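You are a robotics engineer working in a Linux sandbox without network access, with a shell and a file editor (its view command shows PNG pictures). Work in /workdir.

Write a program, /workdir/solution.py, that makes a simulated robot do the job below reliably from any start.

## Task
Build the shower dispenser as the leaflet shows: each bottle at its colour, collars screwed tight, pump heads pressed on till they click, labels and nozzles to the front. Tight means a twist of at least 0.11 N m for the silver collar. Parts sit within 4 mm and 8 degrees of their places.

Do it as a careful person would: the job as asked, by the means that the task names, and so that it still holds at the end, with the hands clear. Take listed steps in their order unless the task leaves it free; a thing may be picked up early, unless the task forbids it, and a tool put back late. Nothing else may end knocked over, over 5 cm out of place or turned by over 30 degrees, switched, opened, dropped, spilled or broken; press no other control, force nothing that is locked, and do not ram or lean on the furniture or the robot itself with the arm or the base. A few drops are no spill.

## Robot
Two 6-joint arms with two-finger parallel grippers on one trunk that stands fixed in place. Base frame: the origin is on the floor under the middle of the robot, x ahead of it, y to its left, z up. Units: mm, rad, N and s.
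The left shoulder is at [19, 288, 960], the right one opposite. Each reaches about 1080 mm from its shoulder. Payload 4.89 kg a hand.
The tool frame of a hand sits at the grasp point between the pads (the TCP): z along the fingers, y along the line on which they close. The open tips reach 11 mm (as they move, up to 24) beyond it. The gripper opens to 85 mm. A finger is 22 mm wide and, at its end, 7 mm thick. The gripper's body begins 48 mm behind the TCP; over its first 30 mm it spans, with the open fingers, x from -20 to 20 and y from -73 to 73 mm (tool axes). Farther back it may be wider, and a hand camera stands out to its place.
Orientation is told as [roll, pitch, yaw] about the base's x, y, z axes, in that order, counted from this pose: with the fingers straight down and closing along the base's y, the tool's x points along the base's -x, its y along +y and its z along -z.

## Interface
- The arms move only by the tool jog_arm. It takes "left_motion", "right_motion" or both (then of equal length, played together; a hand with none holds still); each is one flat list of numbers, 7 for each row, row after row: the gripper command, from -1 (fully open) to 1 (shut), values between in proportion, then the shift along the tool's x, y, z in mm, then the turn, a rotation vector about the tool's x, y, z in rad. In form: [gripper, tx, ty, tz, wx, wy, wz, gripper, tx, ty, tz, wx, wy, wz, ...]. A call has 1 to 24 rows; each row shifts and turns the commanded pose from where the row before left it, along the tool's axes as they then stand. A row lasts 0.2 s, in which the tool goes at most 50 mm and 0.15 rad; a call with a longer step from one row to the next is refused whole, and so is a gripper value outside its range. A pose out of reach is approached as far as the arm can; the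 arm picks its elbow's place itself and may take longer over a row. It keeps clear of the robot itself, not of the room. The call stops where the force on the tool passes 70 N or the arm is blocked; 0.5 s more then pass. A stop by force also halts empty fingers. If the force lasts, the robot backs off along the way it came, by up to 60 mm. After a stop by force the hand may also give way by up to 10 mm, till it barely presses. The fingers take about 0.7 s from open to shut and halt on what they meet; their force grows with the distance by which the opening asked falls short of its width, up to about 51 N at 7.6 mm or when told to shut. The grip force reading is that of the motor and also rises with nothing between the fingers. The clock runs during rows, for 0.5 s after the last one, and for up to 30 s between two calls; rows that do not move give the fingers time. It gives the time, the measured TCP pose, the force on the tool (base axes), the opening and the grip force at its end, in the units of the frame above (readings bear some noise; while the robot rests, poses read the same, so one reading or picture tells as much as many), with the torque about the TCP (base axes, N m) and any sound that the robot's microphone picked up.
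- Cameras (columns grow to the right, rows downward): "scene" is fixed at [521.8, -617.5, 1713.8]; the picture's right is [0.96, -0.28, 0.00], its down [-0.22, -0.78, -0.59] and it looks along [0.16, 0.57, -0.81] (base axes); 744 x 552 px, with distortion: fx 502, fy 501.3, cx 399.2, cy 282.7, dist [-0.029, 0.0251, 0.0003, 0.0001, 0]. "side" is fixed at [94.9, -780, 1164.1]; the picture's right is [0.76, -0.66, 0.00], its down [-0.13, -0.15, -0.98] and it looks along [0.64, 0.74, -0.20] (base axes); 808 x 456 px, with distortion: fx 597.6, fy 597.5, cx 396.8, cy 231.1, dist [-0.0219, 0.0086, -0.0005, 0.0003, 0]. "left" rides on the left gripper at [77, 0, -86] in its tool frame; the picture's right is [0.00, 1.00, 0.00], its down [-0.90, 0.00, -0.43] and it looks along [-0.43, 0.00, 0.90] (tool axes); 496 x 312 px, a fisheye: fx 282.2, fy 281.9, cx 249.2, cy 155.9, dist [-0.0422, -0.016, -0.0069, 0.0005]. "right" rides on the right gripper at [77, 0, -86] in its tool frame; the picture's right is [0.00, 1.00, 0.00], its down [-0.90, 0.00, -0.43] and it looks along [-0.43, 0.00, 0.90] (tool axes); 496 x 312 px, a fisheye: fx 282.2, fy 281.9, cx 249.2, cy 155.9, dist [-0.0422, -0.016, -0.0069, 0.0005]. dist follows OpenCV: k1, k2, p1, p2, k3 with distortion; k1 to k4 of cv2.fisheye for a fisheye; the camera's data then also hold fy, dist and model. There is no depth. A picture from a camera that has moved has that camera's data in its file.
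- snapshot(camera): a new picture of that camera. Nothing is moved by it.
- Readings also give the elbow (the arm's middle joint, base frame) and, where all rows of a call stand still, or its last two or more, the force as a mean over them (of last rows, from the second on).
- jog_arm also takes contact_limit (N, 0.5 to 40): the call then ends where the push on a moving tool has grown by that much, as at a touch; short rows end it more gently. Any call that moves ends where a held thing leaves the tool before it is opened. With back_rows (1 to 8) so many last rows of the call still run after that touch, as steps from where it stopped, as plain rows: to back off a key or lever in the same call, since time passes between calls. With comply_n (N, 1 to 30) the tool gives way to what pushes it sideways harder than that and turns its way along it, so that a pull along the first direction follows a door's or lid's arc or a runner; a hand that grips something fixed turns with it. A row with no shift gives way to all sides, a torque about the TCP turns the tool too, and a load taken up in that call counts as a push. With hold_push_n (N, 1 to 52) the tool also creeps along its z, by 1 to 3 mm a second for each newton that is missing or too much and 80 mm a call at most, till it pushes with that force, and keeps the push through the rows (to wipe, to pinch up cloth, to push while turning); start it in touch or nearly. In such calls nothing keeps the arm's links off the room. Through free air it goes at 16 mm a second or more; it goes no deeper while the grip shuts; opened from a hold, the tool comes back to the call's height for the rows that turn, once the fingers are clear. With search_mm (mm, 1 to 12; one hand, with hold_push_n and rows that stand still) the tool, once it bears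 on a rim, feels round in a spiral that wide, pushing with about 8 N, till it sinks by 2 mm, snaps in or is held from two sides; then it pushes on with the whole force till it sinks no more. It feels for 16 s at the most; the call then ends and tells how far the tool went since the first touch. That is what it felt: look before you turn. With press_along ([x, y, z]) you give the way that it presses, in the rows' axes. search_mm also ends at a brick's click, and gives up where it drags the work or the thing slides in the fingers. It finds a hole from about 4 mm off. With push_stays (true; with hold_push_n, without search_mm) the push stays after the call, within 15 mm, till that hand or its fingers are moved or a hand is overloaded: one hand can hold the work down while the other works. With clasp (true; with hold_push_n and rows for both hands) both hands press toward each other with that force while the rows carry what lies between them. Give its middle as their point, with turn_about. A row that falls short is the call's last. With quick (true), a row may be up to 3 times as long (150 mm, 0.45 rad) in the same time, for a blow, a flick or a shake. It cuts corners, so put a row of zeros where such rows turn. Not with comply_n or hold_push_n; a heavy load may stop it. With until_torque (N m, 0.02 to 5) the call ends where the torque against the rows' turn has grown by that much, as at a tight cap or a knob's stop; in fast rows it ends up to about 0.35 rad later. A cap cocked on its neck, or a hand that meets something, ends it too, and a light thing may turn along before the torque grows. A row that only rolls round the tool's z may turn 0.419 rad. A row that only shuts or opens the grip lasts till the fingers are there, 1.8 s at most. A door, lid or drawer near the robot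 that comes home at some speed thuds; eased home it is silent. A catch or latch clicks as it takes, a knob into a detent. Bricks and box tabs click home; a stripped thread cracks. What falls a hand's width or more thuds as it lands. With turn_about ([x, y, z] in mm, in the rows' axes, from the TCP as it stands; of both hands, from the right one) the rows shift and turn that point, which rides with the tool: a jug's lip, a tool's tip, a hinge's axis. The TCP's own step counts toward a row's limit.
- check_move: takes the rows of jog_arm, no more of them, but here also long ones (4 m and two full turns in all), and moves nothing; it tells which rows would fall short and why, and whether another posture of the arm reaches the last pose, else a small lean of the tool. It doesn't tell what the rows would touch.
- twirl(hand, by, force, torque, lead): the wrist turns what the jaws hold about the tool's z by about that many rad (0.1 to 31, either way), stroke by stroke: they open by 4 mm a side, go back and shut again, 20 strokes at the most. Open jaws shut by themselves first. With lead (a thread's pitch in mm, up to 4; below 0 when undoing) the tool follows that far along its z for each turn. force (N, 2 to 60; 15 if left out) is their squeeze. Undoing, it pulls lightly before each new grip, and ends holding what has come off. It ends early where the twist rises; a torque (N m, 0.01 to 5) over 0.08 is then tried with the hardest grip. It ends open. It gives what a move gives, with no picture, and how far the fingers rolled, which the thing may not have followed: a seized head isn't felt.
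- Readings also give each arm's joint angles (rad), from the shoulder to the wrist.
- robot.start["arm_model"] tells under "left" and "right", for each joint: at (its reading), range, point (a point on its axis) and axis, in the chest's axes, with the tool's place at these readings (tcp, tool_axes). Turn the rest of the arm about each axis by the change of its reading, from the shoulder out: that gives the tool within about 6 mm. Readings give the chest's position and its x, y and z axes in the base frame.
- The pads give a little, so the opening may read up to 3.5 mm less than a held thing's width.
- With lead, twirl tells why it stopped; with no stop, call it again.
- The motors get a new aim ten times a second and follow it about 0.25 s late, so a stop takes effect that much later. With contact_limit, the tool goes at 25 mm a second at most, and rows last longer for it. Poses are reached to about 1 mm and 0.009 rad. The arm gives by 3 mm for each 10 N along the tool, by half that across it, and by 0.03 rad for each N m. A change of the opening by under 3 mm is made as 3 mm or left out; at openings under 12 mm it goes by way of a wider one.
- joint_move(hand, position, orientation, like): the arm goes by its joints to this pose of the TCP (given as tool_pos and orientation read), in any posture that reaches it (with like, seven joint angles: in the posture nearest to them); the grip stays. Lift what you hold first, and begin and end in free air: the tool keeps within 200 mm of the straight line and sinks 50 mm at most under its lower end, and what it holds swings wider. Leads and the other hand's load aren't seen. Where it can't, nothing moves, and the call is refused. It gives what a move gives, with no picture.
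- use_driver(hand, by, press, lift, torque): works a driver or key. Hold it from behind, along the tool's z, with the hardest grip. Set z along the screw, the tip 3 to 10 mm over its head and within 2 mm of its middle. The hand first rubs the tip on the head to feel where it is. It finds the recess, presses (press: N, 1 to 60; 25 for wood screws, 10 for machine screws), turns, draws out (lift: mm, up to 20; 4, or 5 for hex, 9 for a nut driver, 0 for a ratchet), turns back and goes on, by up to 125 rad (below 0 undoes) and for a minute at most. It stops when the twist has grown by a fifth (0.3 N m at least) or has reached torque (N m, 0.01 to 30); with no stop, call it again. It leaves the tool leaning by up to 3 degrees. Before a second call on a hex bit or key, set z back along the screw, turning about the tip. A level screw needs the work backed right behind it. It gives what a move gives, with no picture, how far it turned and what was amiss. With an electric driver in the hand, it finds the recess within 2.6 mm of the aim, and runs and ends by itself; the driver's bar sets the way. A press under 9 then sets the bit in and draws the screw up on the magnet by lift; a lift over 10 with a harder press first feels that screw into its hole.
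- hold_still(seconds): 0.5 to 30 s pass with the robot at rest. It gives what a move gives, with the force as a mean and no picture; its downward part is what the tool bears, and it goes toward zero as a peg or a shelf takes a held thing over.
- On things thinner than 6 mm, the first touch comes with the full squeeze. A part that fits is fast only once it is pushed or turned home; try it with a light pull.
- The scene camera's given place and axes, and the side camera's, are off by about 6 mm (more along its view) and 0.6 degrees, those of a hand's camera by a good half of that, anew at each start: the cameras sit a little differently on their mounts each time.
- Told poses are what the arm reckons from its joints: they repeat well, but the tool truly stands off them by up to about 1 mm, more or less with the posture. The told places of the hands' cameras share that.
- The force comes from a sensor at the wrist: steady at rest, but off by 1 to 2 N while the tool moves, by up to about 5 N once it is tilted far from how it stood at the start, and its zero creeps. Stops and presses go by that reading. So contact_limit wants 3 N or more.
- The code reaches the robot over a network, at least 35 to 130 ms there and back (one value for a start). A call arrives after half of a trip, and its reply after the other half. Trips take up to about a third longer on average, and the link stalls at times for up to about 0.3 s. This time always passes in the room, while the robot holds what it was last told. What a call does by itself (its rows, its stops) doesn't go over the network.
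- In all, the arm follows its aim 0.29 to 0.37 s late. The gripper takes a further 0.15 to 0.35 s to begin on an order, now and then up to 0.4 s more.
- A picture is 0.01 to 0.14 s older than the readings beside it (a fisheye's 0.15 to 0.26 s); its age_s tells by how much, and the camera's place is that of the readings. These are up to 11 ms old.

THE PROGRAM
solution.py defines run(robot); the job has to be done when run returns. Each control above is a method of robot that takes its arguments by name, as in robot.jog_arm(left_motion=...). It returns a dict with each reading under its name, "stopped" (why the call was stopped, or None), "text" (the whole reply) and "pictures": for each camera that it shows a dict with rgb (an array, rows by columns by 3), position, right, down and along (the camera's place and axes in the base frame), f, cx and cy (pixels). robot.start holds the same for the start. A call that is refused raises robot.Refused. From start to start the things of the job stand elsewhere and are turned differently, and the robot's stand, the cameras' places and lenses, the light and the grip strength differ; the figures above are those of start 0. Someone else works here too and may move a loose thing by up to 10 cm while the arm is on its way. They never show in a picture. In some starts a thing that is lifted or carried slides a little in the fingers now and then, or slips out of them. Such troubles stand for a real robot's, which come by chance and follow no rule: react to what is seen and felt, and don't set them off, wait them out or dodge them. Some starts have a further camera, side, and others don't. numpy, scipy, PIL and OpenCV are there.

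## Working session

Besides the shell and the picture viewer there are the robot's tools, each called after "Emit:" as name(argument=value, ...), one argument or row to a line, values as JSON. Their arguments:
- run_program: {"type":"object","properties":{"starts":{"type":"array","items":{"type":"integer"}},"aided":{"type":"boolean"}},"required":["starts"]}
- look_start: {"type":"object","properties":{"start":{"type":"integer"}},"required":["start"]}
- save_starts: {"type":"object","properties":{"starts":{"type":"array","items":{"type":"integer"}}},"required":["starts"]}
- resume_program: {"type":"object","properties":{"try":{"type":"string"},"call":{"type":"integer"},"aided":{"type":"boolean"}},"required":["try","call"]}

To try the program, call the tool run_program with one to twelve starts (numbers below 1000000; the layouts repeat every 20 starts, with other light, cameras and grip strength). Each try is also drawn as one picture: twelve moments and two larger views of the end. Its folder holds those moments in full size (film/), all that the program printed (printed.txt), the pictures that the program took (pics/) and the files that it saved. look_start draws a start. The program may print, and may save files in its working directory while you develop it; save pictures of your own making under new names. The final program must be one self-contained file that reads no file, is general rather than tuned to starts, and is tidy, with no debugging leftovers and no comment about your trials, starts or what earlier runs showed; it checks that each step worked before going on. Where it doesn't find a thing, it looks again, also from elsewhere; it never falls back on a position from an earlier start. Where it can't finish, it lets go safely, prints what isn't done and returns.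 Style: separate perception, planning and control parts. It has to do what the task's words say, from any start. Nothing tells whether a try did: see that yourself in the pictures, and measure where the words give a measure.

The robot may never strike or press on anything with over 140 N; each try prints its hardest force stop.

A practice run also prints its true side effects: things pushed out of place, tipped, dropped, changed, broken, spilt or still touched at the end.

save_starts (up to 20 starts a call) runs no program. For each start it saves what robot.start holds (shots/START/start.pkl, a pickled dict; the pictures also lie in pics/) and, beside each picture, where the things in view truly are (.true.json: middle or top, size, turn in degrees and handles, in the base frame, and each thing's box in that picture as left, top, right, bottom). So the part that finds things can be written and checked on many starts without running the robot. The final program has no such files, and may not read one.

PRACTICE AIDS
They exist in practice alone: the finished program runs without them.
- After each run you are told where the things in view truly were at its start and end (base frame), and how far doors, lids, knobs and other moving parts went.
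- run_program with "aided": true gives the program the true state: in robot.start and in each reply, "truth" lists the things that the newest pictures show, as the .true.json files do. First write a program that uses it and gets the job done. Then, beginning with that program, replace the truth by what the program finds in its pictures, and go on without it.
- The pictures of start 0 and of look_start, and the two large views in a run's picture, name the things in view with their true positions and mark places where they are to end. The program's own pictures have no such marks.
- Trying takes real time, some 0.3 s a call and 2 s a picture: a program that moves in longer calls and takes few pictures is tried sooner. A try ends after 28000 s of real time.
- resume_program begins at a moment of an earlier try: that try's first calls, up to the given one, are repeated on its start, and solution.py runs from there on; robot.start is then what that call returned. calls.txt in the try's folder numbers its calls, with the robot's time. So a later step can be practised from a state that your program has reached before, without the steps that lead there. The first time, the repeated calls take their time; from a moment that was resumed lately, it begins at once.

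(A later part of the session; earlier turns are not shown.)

```bash
cd /workdir && cat src/1_geometry.py src/2_perception.py
```

```text
"""Assembles the three-bottle shower dispenser with two arms and their hand cameras.

Lengths are in mm, angles in rad, forces in N. A pose is a 4 x 4 matrix in the base frame.
A part's frame sits in the middle of its foot, with z up and its front toward -y.
"""
from collections import namedtuple
from functools import lru_cache
from itertools import combinations, permutations, product

import cv2
import numpy as np
from scipy.optimize import least_squares
from scipy.spatial import ConvexHull
from scipy.spatial.transform import Rotation


class Trouble(Exception):
    """A step could not be done."""


# ======================================================================================
# Geometry
# ======================================================================================

EX, EY, EZ = np.eye(3)
FINGERS_DOWN = np.diag([-1.0, 1.0, -1.0, 1.0])


def wrap(angle):
    return (angle + np.pi) % (2 * np.pi) - np.pi


def unit(vectors):
    return vectors / (np.linalg.norm(vectors, axis=-1, keepdims=True) + 1e-12)


def frame(position=(0, 0, 0), turn=(0, 0, 0)):
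    """The pose at a position, turned by a rotation vector."""
    pose = np.eye(4)
    pose[:3, :3] = Rotation.from_rotvec(turn).as_matrix()
    pose[:3, 3] = position
    return pose


def upright(x, y, z, yaw=0.0):
    return frame((x, y, z), yaw * EZ)


def tool_pose(position, yaw=0.0, pitch=0.0):
    """A tool pose: fingers down, leaning by pitch toward the heading yaw."""
    return frame(position, yaw * EZ) @ frame(turn=-pitch * EY) @ FINGERS_DOWN


def place(pose, points):
    return np.asarray(points, float) @ pose[:3, :3].T + pose[:3, 3]


def inverse(pose):
    return np.linalg.inv(pose)


def shifted(pose, shift):
    return frame(shift) @ pose


def at_height(pose, z):
    return shifted(pose, (z - pose[2, 3]) * EZ)


def heading(pose):
    """Yaw of a part; of a tool, the yaw that tool_pose takes."""
    return np.arctan2(-pose[0, 1], pose[1, 1])


def levelled(pose):
    return upright(*pose[:3, 3], heading(pose))


def centred_on(pose, other):
    """The pose shifted on the level till it stands right over the other."""
    return shifted(pose, (other - pose)[:3, 3] * (1, 1, 0))


def tilt(pose):
    return np.arccos(np.clip(pose[2, 2], -1, 1))


def lean(tool):
    """The angle between a tool's fingers and straight down."""
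    return np.pi - tilt(tool)


def backed(tool, distance):
    return tool @ frame(-distance * EZ)


def turn_between(a, b):
    """The rotation vector, in the axes of a, that takes a to b."""
    return Rotation.from_matrix(a[:3, :3].T @ b[:3, :3]).as_rotvec()


def apart(a, b):
    """Level distance between two poses."""
    return np.linalg.norm(a[:2, 3] - b[:2, 3])


def outline(half_x, half_y, radius, centre=(0, 0), spacing=2.0):
    """Evenly spaced points, anticlockwise, round a rectangle with rounded corners."""
    arcs = []
    for quarter, (sx, sy) in enumerate(((1, 1), (-1, 1), (-1, -1), (1, -1))):
        a = (quarter + np.linspace(0, 1, 13)) * np.pi / 2
        arcs.append(np.c_[sx * (half_x - radius) + radius * np.cos(a),
                          sy * (half_y - radius) + radius * np.sin(a)])
    path = np.vstack(arcs + [arcs[0][:1]])
    run = np.r_[0, np.cumsum(np.linalg.norm(np.diff(path, axis=0), axis=1))]
    at = np.linspace(0, run[-1], max(24, int(run[-1] / spacing)), endpoint=False)
    return np.c_[np.interp(at, run, path[:, 0]), np.interp(at, run, path[:, 1])] + centre


def circle(radius, centre=(0, 0)):
    return outline(radius, radius, radius, centre, spacing=1.5)


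class Rim:
    """A level closed edge, facing up or down. Round a hole, the material lies outside of it."""

    def __init__(self, ring, z, hole=False, down=False):
        self.ring, self.z, self.down = ring, z, down
        self.points = np.c_[ring, np.full(len(ring), float(z))]
        self.along = unit(np.roll(self.points, -1, 0) - np.roll(self.points, 1, 0))
        self.outward = np.cross(self.along, EZ) * (-1 if hole else 1)

    def edges(self, eye):
        """Its points with their directions along and outward; none if it faces away from eye."""
        count = len(self.points) if (eye[2] < self.z) == self.down else 0
        return self.points[:count], self.along[:count], self.outward[:count]


class Solid:
    """The convex hull of some points."""

    def __init__(self, points):
        self.points = np.asarray(points, float)
        self.centre = self.points.mean(0)
        self.planes = np.unique(ConvexHull(self.points).equations.round(3), axis=0)

    def distance(self, origin, rays):
        """How far each ray runs before it enters; infinite where it misses."""
        speed = rays @ self.planes[:, :3].T
        crossing = -(self.planes[:, :3] @ origin + self.planes[:, 3]) / np.where(speed == 0, 1e-9, speed)
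        enters = np.where(speed < 0, crossing, 0).max(1)
        leaves = np.where(speed >= 0, crossing, np.inf).min(1)
        return np.where(enters < leaves, enters, np.inf)

    def gap(self, points):
        """About how far each point lies outside; below zero inside."""
        return (points @ self.planes[:, :3].T + self.planes[:, 3]).max(1)


class Prism(Solid):
    """An outline drawn up from one height to another."""

    def __init__(self, ring, low, high):
        self.low, self.high = Rim(ring, low), Rim(ring, high)
        super().__init__(np.vstack([self.low.points, self.high.points]))
        self.skin = np.vstack([Rim(ring, z).points[::2] for z in np.linspace(low, high, 2 + int((high - low) / 15))])

    def contours(self, eye):
        """Points and directions of the edges that may bound it as seen from eye."""
        ring = self.low.ring
        facing = np.sum((eye - self.low.points) * self.low.outward, axis=1) > 0
        points, along = [self.low.points, self.high.points], [self.low.along, self.high.along]
        heights = np.arange(self.low.z + 1, self.high.z, 2.0)
        for i in np.flatnonzero(facing != np.roll(facing, 1)):
            points.append(np.c_[np.tile((ring[i - 1] + ring[i]) / 2, (len(heights), 1)), heights])
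            along.append(np.tile(EZ, (len(heights), 1)))
        return np.vstack(points), np.vstack(along)


def hit_distance(solids, pose, origin, rays):
    """How far each ray runs before it meets one of the solids at this pose."""
    origin, rays = place(inverse(pose), origin), rays @ pose[:3, :3]
    return np.min([solid.distance(origin, rays) for solid in solids], axis=0)


class Silhouette:
    """The boundary of some prisms against what lies behind them."""

    def __init__(self, prisms):
        self.prisms = prisms

    def edges(self, eye):
        """Its points as seen from eye, with their directions along and outward."""
        pieces = []
        for prism in self.prisms:
            points, along = prism.contours(eye)
            outward = unit(np.cross(points - eye, along))
            outward *= np.sign(np.sum(outward * (points - prism.centre), axis=1))[:, None]
            bounds = np.isinf(hit_distance(self.prisms, np.eye(4), eye, unit(points + 0.4 * outward - eye)))
            pieces.append((points[bounds], along[bounds], outward[bounds]))
        return tuple(np.vstack(piece) for piece in zip(*pieces))


# ======================================================================================
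# The gripper
# ======================================================================================

FULLY_OPEN = 85.0
PALM = [Prism(circle(38), -150, -75), Prism(circle(46), -290, -150), Prism(outline(32, 20, 4, (66, 0)), -125, -72)]


def tip_reach(opening):
    """How far the finger tips stand beyond the TCP; they swing on 57 mm links."""
    return 57.0 * np.sqrt(1 - (opening / 114.0 - 0.096) ** 2) - 32.7


@lru_cache(maxsize=None)
def finger_solids(opening):
    """Both fingers in the tool frame, at a whole number of mm of opening."""
    half, tip = opening / 2, tip_reach(opening)
    pad = [(x, half + y, z) for x in (-11.5, 11.5) for y, z in ((0, tip), (7.5, tip), (0, tip - 40), (16, tip - 24))]
    link = [(x * w, half + y, tip - z) for x in (-1, 1)
            for w, y, z in ((14, 6, 17), (14, 18, 24), (19, 36, 42), (19, 3, 42), (20, 75 - half, 70), (20, -half, 70))]
    return [Solid(np.array(points) * (1, side, 1)) for side in (-1, 1) for points in (pad, link)]


# ======================================================================================
# The parts: their sizes and looks
# ======================================================================================

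# What sets a thing off in a picture. mix: weights of red, green and blue for each channel;
# signed: the thing is higher in it than what surrounds it; floor: values under this share
# of the brightness are cut off; strong: the contrast per pixel of a clear edge.
Cue = namedtuple("Cue", "mix signed floor strong")

BRIGHT = Cue(((1 / 3, 1 / 3, 1 / 3),), True, None, 0.04)
FAINT = BRIGHT._replace(strong=0.03)
BLACK = Cue(((-0.15, -0.15, -0.15), (-1, 0, 1)), True, None, 0.06)
WOOD = Cue(((1, 0, -1),), True, None, 0.05)
NOT_WOOD = Cue(((-1, 0, 1),), True, None, 0.05)
ANY_EDGE = Cue(((1 / 3, 1 / 3, 1 / 3), (1, 0, -1), (-0.5, 1, -0.5)), False, None, 0.08)
COLOURS = {"green": Cue(((-1, 1, 0),), True, 0.0, 0.1),
           "purple": Cue(((0, -1, 1),), True, 0.0, 0.1),
           "orange": Cue(((1, -0.85, -0.5),), True, 0.08, 0.1)}

PITCH = 60.0
BOARD_HEIGHT, CADDY_HEIGHT, POCKET_FLOOR = 8.0, 38.0, 10.0
SHOULDER, NECK_TOP = 85.0, 106.0
PLATE_THICKNESS, RAIL_HEIGHT, RAIL_ROW = 5.0, 9.0, -50.0
PUMP_FLANGE, PUMP_TOP = 90.5, 114.5
COLLAR_HEIGHT, HEAD_HEIGHT = 18.0, 20.0
HOLDER_TOP, PUMP_IN_HOLDER = 80.0, 10.5
BOARD_COLUMNS, HOLDER_ROW, COLLAR_ROW, HEAD_ROW = (-80.0, 0.0, 80.0), 62.0, 5.0, -55.0
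THREAD_LEAD, THREAD_ANGLE = 2.65, 18.6
COLLAR_SEAT, HEAD_SEAT = 93.0, 120.0  # over the bottle's foot
COLLAR_TRAVEL, HEAD_TRAVEL = THREAD_LEAD * THREAD_ANGLE / (2 * np.pi), 8.0

# solids: its body. marks: pairs of edges and the cue that shows them. top: the marks by which
# the next part is aimed at it. period: the turn after which it looks the same, 0 if it is round.
# width: between the pads. hold: how high above its foot the finger tips take it. grips: the
# tool's headings against its own, each with a cost. strays: how it may lie away from its place.
# pinches: how it may be taken when it has fallen.
Kind = namedtuple("Kind", "name solids marks top period width hold grips strays pinches",
                  defaults=((), np.pi, 0.0, 0.0, ((0.0, 0), (np.pi, 0)), (), ()))
Look = namedtuple("Look", "turn period marks")
# lines: those of the part's axes on which the pads may close; without any, it is round there.
Pinch = namedtuple("Pinch", "point width lines", defaults=[()])

_board = [Prism(outline(135, 85, 1, spacing=6), 0, BOARD_HEIGHT)]
_stands = [Prism(circle(radius, (x, row)), BOARD_HEIGHT, top) for x in BOARD_COLUMNS
           for radius, row, top in ((7.3, HOLDER_ROW, HOLDER_TOP), (8.5, COLLAR_ROW, 12), (3.5, HEAD_ROW, 12))]
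_rails = [Prism(outline(2.5, 22, 1, (x, RAIL_ROW)), BOARD_HEIGHT, BOARD_HEIGHT + RAIL_HEIGHT) for x in (-30, 30)]
_caddy = [Prism(outline(97.5, 36, 1, spacing=4), 0, CADDY_HEIGHT)]
_pockets = [Rim(outline(23.7, 23.7, 8, (k * PITCH, 0), 3), CADDY_HEIGHT, hole=True) for k in (-1, 0, 1)]
_bottle = [Prism(outline(21.9, 21.9, 7), 3, SHOULDER - 2), Prism(circle(10), SHOULDER - 2, NECK_TOP)]
_mouth = (Rim(circle(8), NECK_TOP, hole=True), BRIGHT)
_plate = [Prism(outline(90, 20, 0.5, spacing=3), 0, PLATE_THICKNESS)]
_plate_holes = [Rim(circle(12, (k * PITCH, 0)), PLATE_THICKNESS, hole=True) for k in (-1, 0, 1)]
_pump = [Prism(circle(2.3), 0, 68), Prism(circle(6.4), 68, PUMP_FLANGE),
         Prism(circle(10.4), PUMP_FLANGE, PUMP_FLANGE + 2), Prism(circle(6), PUMP_FLANGE + 2, PUMP_TOP - 10),
         Prism(circle(4.5), PUMP_TOP - 10, PUMP_TOP)]
_collar = [Prism(circle(15.8), 0, COLLAR_HEIGHT - 0.5)]
_collar_top = [Rim(circle(15.8), COLLAR_HEIGHT - 0.8), Rim(circle(6.6), COLLAR_HEIGHT, hole=True)]
_head = [Prism(circle(10.3), 0, 10), Prism(circle(11.3), 10, HEAD_HEIGHT - 1.5),
         Prism(outline(3.5, 13.5, 1, (0, -21), 1.5), 13, 19)]
_collar_foot = [Rim(circle(15.6), 0, down=True), Rim(circle(12.3), 0, hole=True, down=True)]
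_head_marks = [(Silhouette(_head), BLACK), (Rim(circle(4.8), 0, hole=True, down=True), FAINT)]
_quarter, _full = np.pi / 2, 2 * np.pi


def _marks(edges, cue):
    return [(edge, cue) for edge in edges]


def _bottle_kind(colour):
    marks = [(Silhouette(_bottle), COLOURS[colour]), _mouth]
    return Kind(colour + " bottle", _bottle, marks, [_mouth], period=_quarter, width=45.0, hold=62.0,
                strays=[Look(_quarter * EX, _full, marks[:1])], pinches=[Pinch((0, 0, 55), 45.0, (EX, EY))])


BOARD = Kind("board", [], [(Silhouette(_board), WOOD)])
BOTTLE_BOARD, PUMP_BOARD = BOARD._replace(solids=_rails), BOARD._replace(solids=_stands)
CADDY = Kind("caddy", _caddy, _marks([_caddy[0].high] + _pockets, BRIGHT), width=72.0, hold=14.5)
BOTTLES = {colour: _bottle_kind(colour) for colour in COLOURS}
PLATE = Kind("lock plate", _plate, _marks([Silhouette(_plate)] + _plate_holes, ANY_EDGE), width=40.0, hold=-1.4)
PUMP = Kind("pump", _pump, [], [(Silhouette(_pump[2:]), BRIGHT)], period=0, width=12.0, hold=95.0,
            grips=[(_quarter, 0)], strays=[Look(1.49 * EX, _full, [(Silhouette(_pump), BRIGHT)])],
            pinches=[Pinch((0, 0, 101), 12.0)])
COLLAR = Kind("collar", _collar, _marks(_collar_top, NOT_WOOD), _marks(_collar_top, ANY_EDGE), period=0,
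              width=32.0, hold=2.7, grips=[(_quarter, 0)],
              strays=[Look(0 * EX, 0, _marks(_collar_top, ANY_EDGE)), Look(np.pi * EX, 0, _marks(_collar_foot, ANY_EDGE)),
                      Look(_quarter * EX, _full, _marks([Silhouette(_collar), *_collar_top, *_collar_foot], ANY_EDGE))],
              pinches=[Pinch((0, 0, 9), 32.0)])
HEAD = Kind("pump head", _head, _head_marks, period=_full, width=22.6, hold=3.0,
            grips=[(side * _quarter + skew, 10 * abs(skew) + 4 * (side < 0))
                   for side in (1, -1) for skew in (0, -0.25, 0.25, -0.5, 0.5)],
            strays=[Look(turn * EY, _full, _head_marks) for turn in (np.pi, _quarter, -_quarter)],
            pinches=[Pinch((0, 0, 11), 22.6), Pinch((0, -11.6, 16), 45.8, (EY,))])


def skin(kind, pose):
    """Points all over a part."""
    return place(pose, np.vstack([solid.skin for solid in kind.solids]))


def middle(kind, pose):
    points = skin(kind, pose)
    return (points.min(0) + points.max(0)) / 2


def resting(kind, pose, surface):
    """The pose moved up or down till the part lies on the surface."""
    if tilt(pose) < 1e-6:
        return at_height(pose, surface)
    return shifted(pose, (surface - skin(kind, pose)[:, 2].min()) * EZ)


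def squeezed(pinch, held):
    """A part's pose in the tool frame once the pads have turned it square to them."""
    closing = held[1, :3]
    lines = [side * line for line in pinch.lines for side in (1, -1)] or [unit(closing * (1, 1, 0))]
    line = max(lines, key=lambda line: line @ closing)
< truncated lines 343-488 >
...    shared = cv2.erode((seen_first & seen_second).astype(np.uint8), np.ones((2 * wide + 1,) * 2), borderValue=0)
            for row, col in 2 * half * np.argwhere(shared[::2 * half, ::2 * half]):
                patch = first[row - half:row + half + 1, col - half:col + half + 1]
                if np.median(np.abs(patch)) < 0.01:
                    continue
                score = cv2.matchTemplate(second[row - wide:row + wide + 1, col - wide:col + wide + 1], patch,
                                          cv2.TM_CCOEFF_NORMED)
                r, c = np.unravel_index(score.argmax(), score.shape)
                if score[r, c] > 0.6 and 0 < min(r, c) and max(r, c) < 2 * slack:
                    shift = (r - slack + peak(*score[r - 1:r + 2, c]), c - slack + peak(*score[r, c - 1:c + 2]), 0)
                    matches.append([i, j, *views[i].project(grid[row, col]), *views[j].project(grid[row, col] + shift)])
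    return np.array(matches).reshape(-1, 6)


def calibrate(views, centre, counter):
    """Sets the mount and colour gains of the views' camera; gives the counter's height, or None."""
    camera, state = views[0].camera, np.r_[np.zeros(6), counter]

    def misfit(guess):
        camera.correct_mount(guess)
        gaps = np.zeros((len(matches), 3))
        for index, view in enumerate(views):
            first, second = matches[:, 0] == index, matches[:, 1] == index
            gaps[first] += view.on_level(matches[first, 2:4], guess[6])
            gaps[second] -= view.on_level(matches[second, 4:6], guess[6])
        return np.r_[gaps[:, :2].ravel(), guess[:3] / 30, guess[3:6] * 10]

    camera.correct_mount(state)
    for slack, scales in ((18, (4, 1.5, 0.4)), (5, (1, 0.4)), (3, (0.3,))):
        matches = match_grain(views, level_grid(centre, (200, 220), 1.0, state[6]), slack)
        if len(matches) < 40:
            return None
        for scale in scales:
            state = least_squares(misfit, state, loss="cauchy", f_scale=scale, x_scale=[1, 1, 1] + [0.005] * 3 + [1]).x
        spread = np.median(np.abs(misfit(state)))
    stone = np.vstack([sample(blur(view.raw.astype(np.float32), 3), matches[matches[:, 0] == index, 2:4])
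                       for index, view in enumerate(views) if np.any(matches[:, 0] == index)])
    camera.gains = np.median(stone.mean(1, keepdims=True) / stone, axis=0).astype(np.float32)
    return state[6] if spread < 0.6 else None


# ======================================================================================
# Perception: fitting a shape to the edges in pictures
# ======================================================================================

Fit = namedtuple("Fit", "pose support edges")


def cue_values(rgb, cue):
    values = rgb @ np.array(cue.mix, np.float32).T
    return values if cue.floor is None else np.maximum(values - cue.floor * rgb.mean(-1, keepdims=True), 0)


def contrast_slopes(rgb, cue, sigma):
    values, light = blur(cue_values(rgb, cue), sigma), blur(rgb.mean(-1, keepdims=True), 3.0) + 15
    return np.gradient(values, axis=1) / light, np.gradient(values, axis=0) / light


def visible_edges(view, edges, pose, blockers=()):
    """The edge points that the view can show, and their outward directions in the picture."""
    eye = place(inverse(pose), view.eye)
    points, along, outward = edges.edges(eye)
    pixels = view.project(place(pose, points))
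    normals = unit(view.project(place(pose, points + 0.1 * along)) - pixels)[:, ::-1] * (1, -1)
    normals *= np.sign(np.sum(normals * (view.project(place(pose, points + 0.1 * outward)) - pixels), axis=1))[:, None]
    rays = view.rays(np.vstack([pixels - 3 * normals, pixels + 3 * normals]))
    free = view.free_run(rays, blockers).reshape(2, -1).min(0) > np.linalg.norm(points - eye, axis=1) - 4
    keep = view.in_picture(pixels) & free
    return points[keep], normals[keep]


def edge_profiles(view, cue, pixels, normals, offsets):
    """How strong an edge lies at each offset along each normal, in units of a clear edge."""
    across = normals[:, ::-1] * (1, -1)
    at = (pixels[:, None, None] + offsets[None, :, None, None] * normals[:, None, None]
          + np.array([-1.5, 0, 1.5])[None, None, :, None] * across[:, None, None])
    by_column, by_row = (sample(slope, at).mean(2) for slope in view.slopes(cue))
    fall = -(by_column * normals[:, :1, None] + by_row * normals[:, 1:, None])
    return np.linalg.norm(np.maximum(fall, 0) if cue.signed else fall, axis=-1) / cue.strong


def freedoms(shifts=(), turns=(), about=(0, 0, 0)):
    """Ways in which a pose may be off, each as long as its likely size, and the point it turns about."""
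    ways = [np.r_[shift, 0, 0, 0] for shift in shifts] + [np.r_[0, 0, 0, turn] for turn in turns]
    return np.array(ways).T, np.asarray(about, float)


SLIDES = freedoms([10 * EX, 10 * EY])
SLIDES_AND_TURNS = freedoms([10 * EX, 10 * EY], [0.3 * EZ])


def fit_marks(views, marks, pose, free=SLIDES_AND_TURNS, reach=4.0, blockers=()):
    """Moves a pose, by up to about reach, till the marks lie on the edges in the pictures.

    The fit's support is the share of the marks' visible points that found their edge.
    """
    ways, about = free
    pivot = place(pose, about)

    def moved(amounts):
        twist = ways @ amounts[:-1]
        return frame(pivot + twist[:3], twist[3:]) @ frame(-pivot) @ pose

    state = np.zeros(ways.shape[1] + 1)  # the last entry is how much wider blur makes the thing look
    steps = 0.01 * np.eye(len(state))
    scale = max(view.camera.focal[0] / np.linalg.norm(view.eye - pivot) for view in views)
    for radius in (max(reach * scale, 3), max(reach * scale / 2, 3), 3):
        offsets = np.arange(-np.ceil(radius) - 1, np.ceil(radius) + 1.1, 0.5)
        profiles, effects = [], []
        for view, (edges, cue) in product(views, marks):
            points, normals = visible_edges(view, edges, moved(state), blockers)
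            if len(points):
                pixels = view.project(place(moved(state), points))
                profiles.append(edge_profiles(view, cue, pixels, normals, offsets))
                effects.append(np.c_[np.transpose([
                    np.sum((view.project(place(moved(state + step), points)) - pixels) * normals, axis=1) / 0.01
                    for step in steps[:-1]]), np.full(len(points), 0.15)])
        if sum(map(len, profiles)) < 12:
            return Fit(pose, 0.0, 0)
        state, agree = settle_on_edges(np.vstack(profiles), offsets, np.vstack(effects), state, radius)
    return Fit(moved(state), agree.mean(), len(agree))


def settle_on_edges(profiles, offsets, effects, state, radius):
    """Lets every edge point pull toward a peak of its profile, ever more narrowly."""
    before, middle, after = profiles[:, :-2], profiles[:, 1:-1], profiles[:, 2:]
    strength = np.where((middle >= before) & (middle > after), middle / (middle + 0.7), 0)
    peaks = offsets[1:-1] + 0.25 * (before - after) / np.minimum(before - 2 * middle + after, -1e-6)
    rows, start = np.arange(len(profiles)), state * np.r_[np.ones(len(state) - 1), 0]
    for sigma in np.geomspace(radius / 1.5, 0.7, 7):
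        expected = effects @ (state - start)
        pull = strength * np.exp(-0.5 * ((peaks - expected[:, None]) / sigma) ** 2)
        best = pull.argmax(1)
        weight = pull[rows, best]
        state = np.linalg.solve((effects.T * weight) @ effects + np.eye(len(state)),
                                (effects.T * weight) @ (peaks[rows, best] + effects @ start))
    return state, np.minimum(weight / 0.5, 1)


# ======================================================================================
# Perception: searching for things, and reading tags and labels
# ======================================================================================

def edge_map(views, cue, grid):
    """The edges on a level as complex numbers, at twice their angle if the cue has no sign."""
    total, sightings = 0, 0
    for view in views:
        rgb, seen = top_view(view, grid)
        by_column, by_row = contrast_slopes(rgb, cue, 1.0)
        slope = np.sum((by_row + 1j * by_column) ** (1 if cue.signed else 2), axis=-1)
        size = np.abs(slope) ** (1 if cue.signed else 0.5)
        total = total + seen * slope / (np.abs(slope) + 1e-9) * size / (size + cue.strong)
        sightings = sightings + seen
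    total = total / np.maximum(sightings, 1)
    return blur(np.stack([total.real, total.imag], -1).astype(np.float32), 0.8)


def plan_layers(marks, rest):
    """The marks as seen from straight above, in layers of (cue, height, points, inward directions)."""
    eye, layers = place(inverse(rest), 1e4 * EZ), []
    for edges, cue in marks:
        points, _, outward = edges.edges(eye)
        points, inward = place(rest, points), -outward @ rest[:3, :3].T
        bands = np.round((points[:, 2] - points[:, 2].min(initial=1e4)) / 25)
        for band in np.unique(bands):
            inside = bands == band
            layers.append((cue, points[inside, 2].mean(), points[inside] @ (1, 1j, 0), inward[inside] @ (1, 1j, 0)))
    return layers


def bare_stone(views, grid):
    """From 0 to 1, how well two views agree on the grain at each point: there nothing stands."""
    maps, agreement = [grain(view, grid) for view in views], np.zeros(grid.shape[:2], np.float32)
    for (first, _), (second, _) in combinations(maps, 2):
        shared = blur(first * second, 4.0) / np.sqrt((blur(first ** 2, 4.0) + 2e-5) * (blur(second ** 2, 4.0) + 2e-5))
        agreement = np.maximum(agreement, shared)
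    unseen = sum(seen.astype(int) for _, seen in maps) < 2
    return np.maximum(np.clip((agreement - 0.3) / 0.4, 0, 1), unseen).astype(np.float32)


def rough_places(views, marks, rest, period, centre, half, count, ground=None):
    """The poses near centre, turned from rest about the vertical, where the marks best match the pictures.

    If the height of the ground is given, places where the bare stone shows are left out.
    """
    layers = plan_layers(marks, rest)
    radius = max(np.abs(points).max() for _, _, points, _ in layers)
    step = np.clip(radius / 40, 1.5, 4)
    size, yaws = int(radius / step) + 2, np.arange(0, period or 1e-6, 2.5 * step / radius)
    scores, maps = 0, {}
    for cue, z, points, inward in layers:
        grid = level_grid(centre, np.add(half, radius), step, round(z))
        if (cue, round(z)) not in maps:
            maps[cue, round(z)] = edge_map(views, cue, grid)
        layer_scores = []
        for turn in np.exp(1j * yaws):
            stencil, cells = np.zeros((2 * size + 1,) * 2, complex), np.round(points * turn / step) + size * (1 + 1j)
            np.add.at(stencil, (cells.real.astype(int), cells.imag.astype(int)), (inward * turn) ** (1 if cue.signed else 2))
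            layer_scores.append(sum(cv2.filter2D(maps[cue, round(z)][..., i], -1, part, borderType=cv2.BORDER_CONSTANT)
                                    for i, part in enumerate((stencil.real, stencil.imag))))
        scores = scores + np.array(layer_scores)
    score, best_yaw, poses = scores.max(0), scores.argmax(0), []
    if ground is not None:
        bare = blur(bare_stone(views, level_grid(centre, np.add(half, radius), 1.0, ground)), 3.0)
        score *= 1 - cv2.resize(bare, score.shape[::-1])
    for _ in range(count):
        row, col = np.unravel_index(score.argmax(), score.shape)
        poses.append(upright(*grid[row, col, :2], 0, yaws[best_yaw[row, col]]) @ rest)
        cv2.circle(score, (int(col), int(row)), max(size // 2, 3), -1e9, -1)
    return poses


def find_board(views, centre, half, heights):
    """The wooden board near centre; its known size tells on which of the heights it lies."""
    free = freedoms([10 * EX, 10 * EY, 20 * EZ], [0.3 * EZ])
    fits = [fit_marks(views, BOARD.marks, pose, free, reach=14)
            for z in heights for pose in rough_places(views, BOARD.marks, upright(0, 0, z), np.pi, centre, half, 1)]
    best = fit_marks(views, BOARD.marks, max(fits, key=lambda fit: fit.support * np.sqrt(fit.edges)).pose, free)
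    facing_robot = best.pose @ upright(0, 0, 0, np.pi * (best.pose[0, 1] < 0))
    return facing_robot if best.support > 0.55 else None


def colouring(view, cue, points):
    """From 0 to 1, how clearly each point shows the cue's colour."""
    rgb = sample(view.rgb, view.project(points))
    return np.clip(cue_values(rgb, cue)[..., 0] / (rgb.mean(-1) + 15) / (2 * cue.strong), 0, 1)


def neck_shows(view, pump):
    """Tells whether a bottle's bare neck shows where a pump's flange is to cover it."""
    ring = place(pump, Rim(circle(9), PUMP_FLANGE).points)
    return max(colouring(view, cue, ring).mean() for cue in COLOURS.values()) > 0.7


def front_patch(view, pose, xs, y, zs, blockers=()):
    """Points on a part's front that the view shows, and how many pixels they stand for."""
    points = place(pose, [(x, y, z) for x in np.linspace(*xs, 7) for z in np.linspace(*zs, 7)])
    distance, rays = np.linalg.norm(points - view.eye, axis=1), unit(points - view.eye)
    facing = rays @ pose[:3, 1]
    seen = (facing > 0.12) & view.clear(points) & (view.free_run(rays, blockers) > distance)
    pixels = np.ptp(xs) * np.ptp(zs) * np.mean(seen * facing * (view.camera.focal[0] / distance) ** 2)
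    return points[seen], pixels


def read_tags(views, caddy):
    """The colours of the tags on the caddy's front, from its -x end on; None if it shows none."""
    shown, weight = np.zeros((3, len(COLOURS))), np.full((3, 1), 1e-6)
    for view, pocket in product(views, range(3)):
        middle = (pocket - 1) * PITCH
        points, pixels = front_patch(view, caddy, (middle - 20, middle + 20), -36, (12, 28))
        if pixels > 0:
            shown[pocket] += [pixels * colouring(view, cue, points).mean() for cue in COLOURS.values()]
            weight[pocket] += pixels
    shown /= weight
    order = max(permutations(range(len(COLOURS))), key=lambda colours: shown[range(3), colours].sum())
    return [list(COLOURS)[i] for i in order] if np.sort(shown[range(3), order])[1] > 0.3 else None


def face_label(views, kind, pose, blockers):
    """The bottle's pose turned so that its label is its front; None if the views don't tell."""
    cue, faces, paleness = kind.marks[0][1], [pose @ upright(0, 0, 0, k * np.pi / 2) for k in range(4)], {}
    for index, face in enumerate(faces):
        label, weight = 0.0, 0.0
        for view in views:
            points, pixels = front_patch(view, face, (-11, 11), -22.5, (45, 70), blockers)
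            if pixels > 0:
                label, weight = label + pixels * (1 - colouring(view, cue, points).mean()), weight + pixels
        if weight > 90:
            paleness[index] = label / weight
    palest = max(paleness, key=paleness.get, default=None)
    if palest is not None and paleness[palest] > 0.6:
        return faces[palest]
    if len(paleness) == 3 and paleness[palest] < 0.35:
        return faces[6 - sum(paleness)]
    return None
```

```bash
cd /workdir && sed -n 338,350p src/1_geometry.py; sed -n 1,142p src/2_perception.py
```

```text
def squeezed(pinch, held):
    """A part's pose in the tool frame once the pads have turned it square to them."""
    closing = held[1, :3]
    lines = [side * line for line in pinch.lines for side in (1, -1)] or [unit(closing * (1, 1, 0))]
    line = max(lines, key=lambda line: line @ closing)
    turn = unit(np.cross(line, closing)) * np.arccos(min(line @ closing, 1))
    return held @ frame(pinch.point, turn) @ frame(np.negative(pinch.point))


def gap_to(solids, pose, points):
    """About how far each point lies outside of the solids at this pose; below zero inside."""
    points = place(inverse(pose), points)
    return np.min([solid.gap(points) for solid in solids], axis=0)


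# ======================================================================================
# Perception: cameras
# ======================================================================================

class Camera:
    """A fisheye hand camera: its lens, its mount on the tool and its colour cast."""

    def __init__(self, picture, tool):
        self.focal = np.array([picture["f"], picture["fy"]])
        self.centre = np.array([picture["cx"], picture["cy"]])
        self.bend = np.r_[np.asarray(picture["dist"])[3::-1], 1.0]
        told = frame(picture["position"])
        axes = np.array([picture["right"], picture["down"], picture["along"]]).T
        told[:3, :3] = Rotation.from_matrix(axes).as_matrix()
        self.told_mount = self.mount = inverse(tool) @ told
        self.gains = np.ones(3, np.float32)

    def correct_mount(self, error):
        self.mount = self.told_mount @ frame(error[:3], error[3:6])

    def pixels(self, points):
        off_axis = np.hypot(points[..., 0], points[..., 1]) + 1e-9
        angle = np.minimum(np.arctan2(off_axis, points[..., 2]), 1.35)
        radius = angle * np.polyval(self.bend, angle ** 2)
        return points[..., :2] * (radius / off_axis)[..., None] * self.focal + self.centre

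    def rays(self, pixels):
        flat = (pixels - self.centre) / self.focal
        radius = angle = np.linalg.norm(flat, axis=-1) + 1e-9
        for _ in range(8):
            angle = radius / np.polyval(self.bend, angle ** 2)
        return np.concatenate([flat * (np.sin(angle) / radius)[..., None], np.cos(angle)[..., None]], -1)


def sample(image, pixels):
    """The image's values at an array of pixel positions."""
    at = np.asarray(pixels, np.float32).reshape(len(pixels), -1, 2)
    values = cv2.remap(image, at[..., 0], at[..., 1], cv2.INTER_LINEAR, borderMode=cv2.BORDER_REPLICATE)
    return values.reshape(np.shape(pixels)[:-1] + image.shape[2:])


def blur(image, sigma):
    return cv2.GaussianBlur(image, (0, 0), sigma).reshape(image.shape)


class View:
    """One picture of a hand camera, with the tool pose and finger opening that go with it."""

    def __init__(self, camera, rgb, tool, opening, held=None):
        self.camera, self.raw, self.tool, self.opening = camera, rgb, tool, opening
        self.blockers = [(finger_solids(int(round(max(opening, 0)))), tool)] + ([held] if held else [])
        self._clear, self._slopes = None, {}

    def unladen(self):
        """The same view, with the held part not counted as being in the way."""
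        return View(self.camera, self.raw, self.tool, self.opening)

    @property
    def pose(self):
        return self.tool @ self.camera.mount

    @property
    def eye(self):
        return self.pose[:3, 3]

    @property
    def rgb(self):
        return self.raw.astype(np.float32) * self.camera.gains

    def project(self, points):
        return self.camera.pixels(place(inverse(self.pose), points))

    def rays(self, pixels):
        return self.camera.rays(pixels) @ self.pose[:3, :3].T

    def on_level(self, pixels, z):
        rays = self.rays(pixels)
        return self.eye + rays * ((z - self.eye[2]) / rays[..., 2])[..., None]

    def in_picture(self, pixels, margin=5):
        height, width = self.raw.shape[:2]
        inside = np.all((pixels > margin) & (pixels < (width - 1 - margin, height - 1 - margin)), axis=-1)
        return inside & (np.linalg.norm(pixels - self.camera.centre, axis=-1) < 0.94 * self.camera.focal[0])

    def free_run(self, rays, blockers=()):
        """How far each ray runs before it meets the hand or one of the blockers."""
        return np.min([hit_distance(*blocker, self.eye, rays) for blocker in self.blockers + list(blockers)], axis=0)

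    def clear(self, points):
        """Which points of the room are in the picture and not behind the hand."""
        if self._clear is None:
            height, width = self.raw.shape[:2]
            coarse = np.stack(np.meshgrid(np.arange(0, width, 4.0), np.arange(0, height, 4.0)), -1)
            free = np.isinf(self.free_run(self.rays(coarse.reshape(-1, 2))))
            self._clear = cv2.erode(free.reshape(coarse.shape[:2]).astype(np.float32), np.ones((3, 3)))
        pixels = self.project(points)
        return self.in_picture(pixels) & (sample(self._clear, pixels / 4) > 0.9)

    def slopes(self, cue):
        """The cue's slopes along the columns and rows, as a share of the brightness there."""
        if cue not in self._slopes:
            self._slopes[cue] = contrast_slopes(self.rgb, cue, 0.8)
        return self._slopes[cue]


def level_grid(centre, half, step, z):
    """Points on a level; x grows with the rows and y with the columns."""
    x, y = np.meshgrid(centre[0] + np.arange(-half[0], half[0] + step / 2, step),
                       centre[1] + np.arange(-half[1], half[1] + step / 2, step), indexing="ij")
    return np.stack([x, y, np.full_like(x, z)], -1)


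def top_view(view, grid):
    """The picture laid out on a grid, and where that holds anything."""
    return sample(view.rgb, view.project(grid)), view.clear(grid)


# ======================================================================================
# Perception: the counter's height and the cameras' mounts, from the grain of the stone
# ======================================================================================

def grain(view, grid):
    rgb, seen = top_view(view, grid)
    light = np.log(rgb.mean(-1) + 20)
    return np.clip(blur(light, 1.0) - blur(light, 4.0), -0.12, 0.12) * seen, seen


def match_grain(views, grid, slack, half=14):
    """Patches that two views share, as rows of (view, view, pixel in the first, pixel in the second)."""
    def peak(before, top, after):
        return (before - after) / (2 * (before - 2 * top + after) - 1e-9)

    maps, matches, wide = [grain(view, grid) for view in views], [], half + slack
    for i, (first, seen_first) in enumerate(maps):
        for j, (second, seen_second) in enumerate(maps[:i]):
            shared = cv2.erode((seen_first & seen_second).astype(np.uint8), np.ones((2 * wide + 1,) * 2), borderValue=0)
            for row, col in 2 * half * np.argwhere(shared[::2 * half, ::2 * half]):
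                patch = first[row - half:row + half + 1, col - half:col + half + 1]
                if np.median(np.abs(patch)) < 0.01:
                    continue
```

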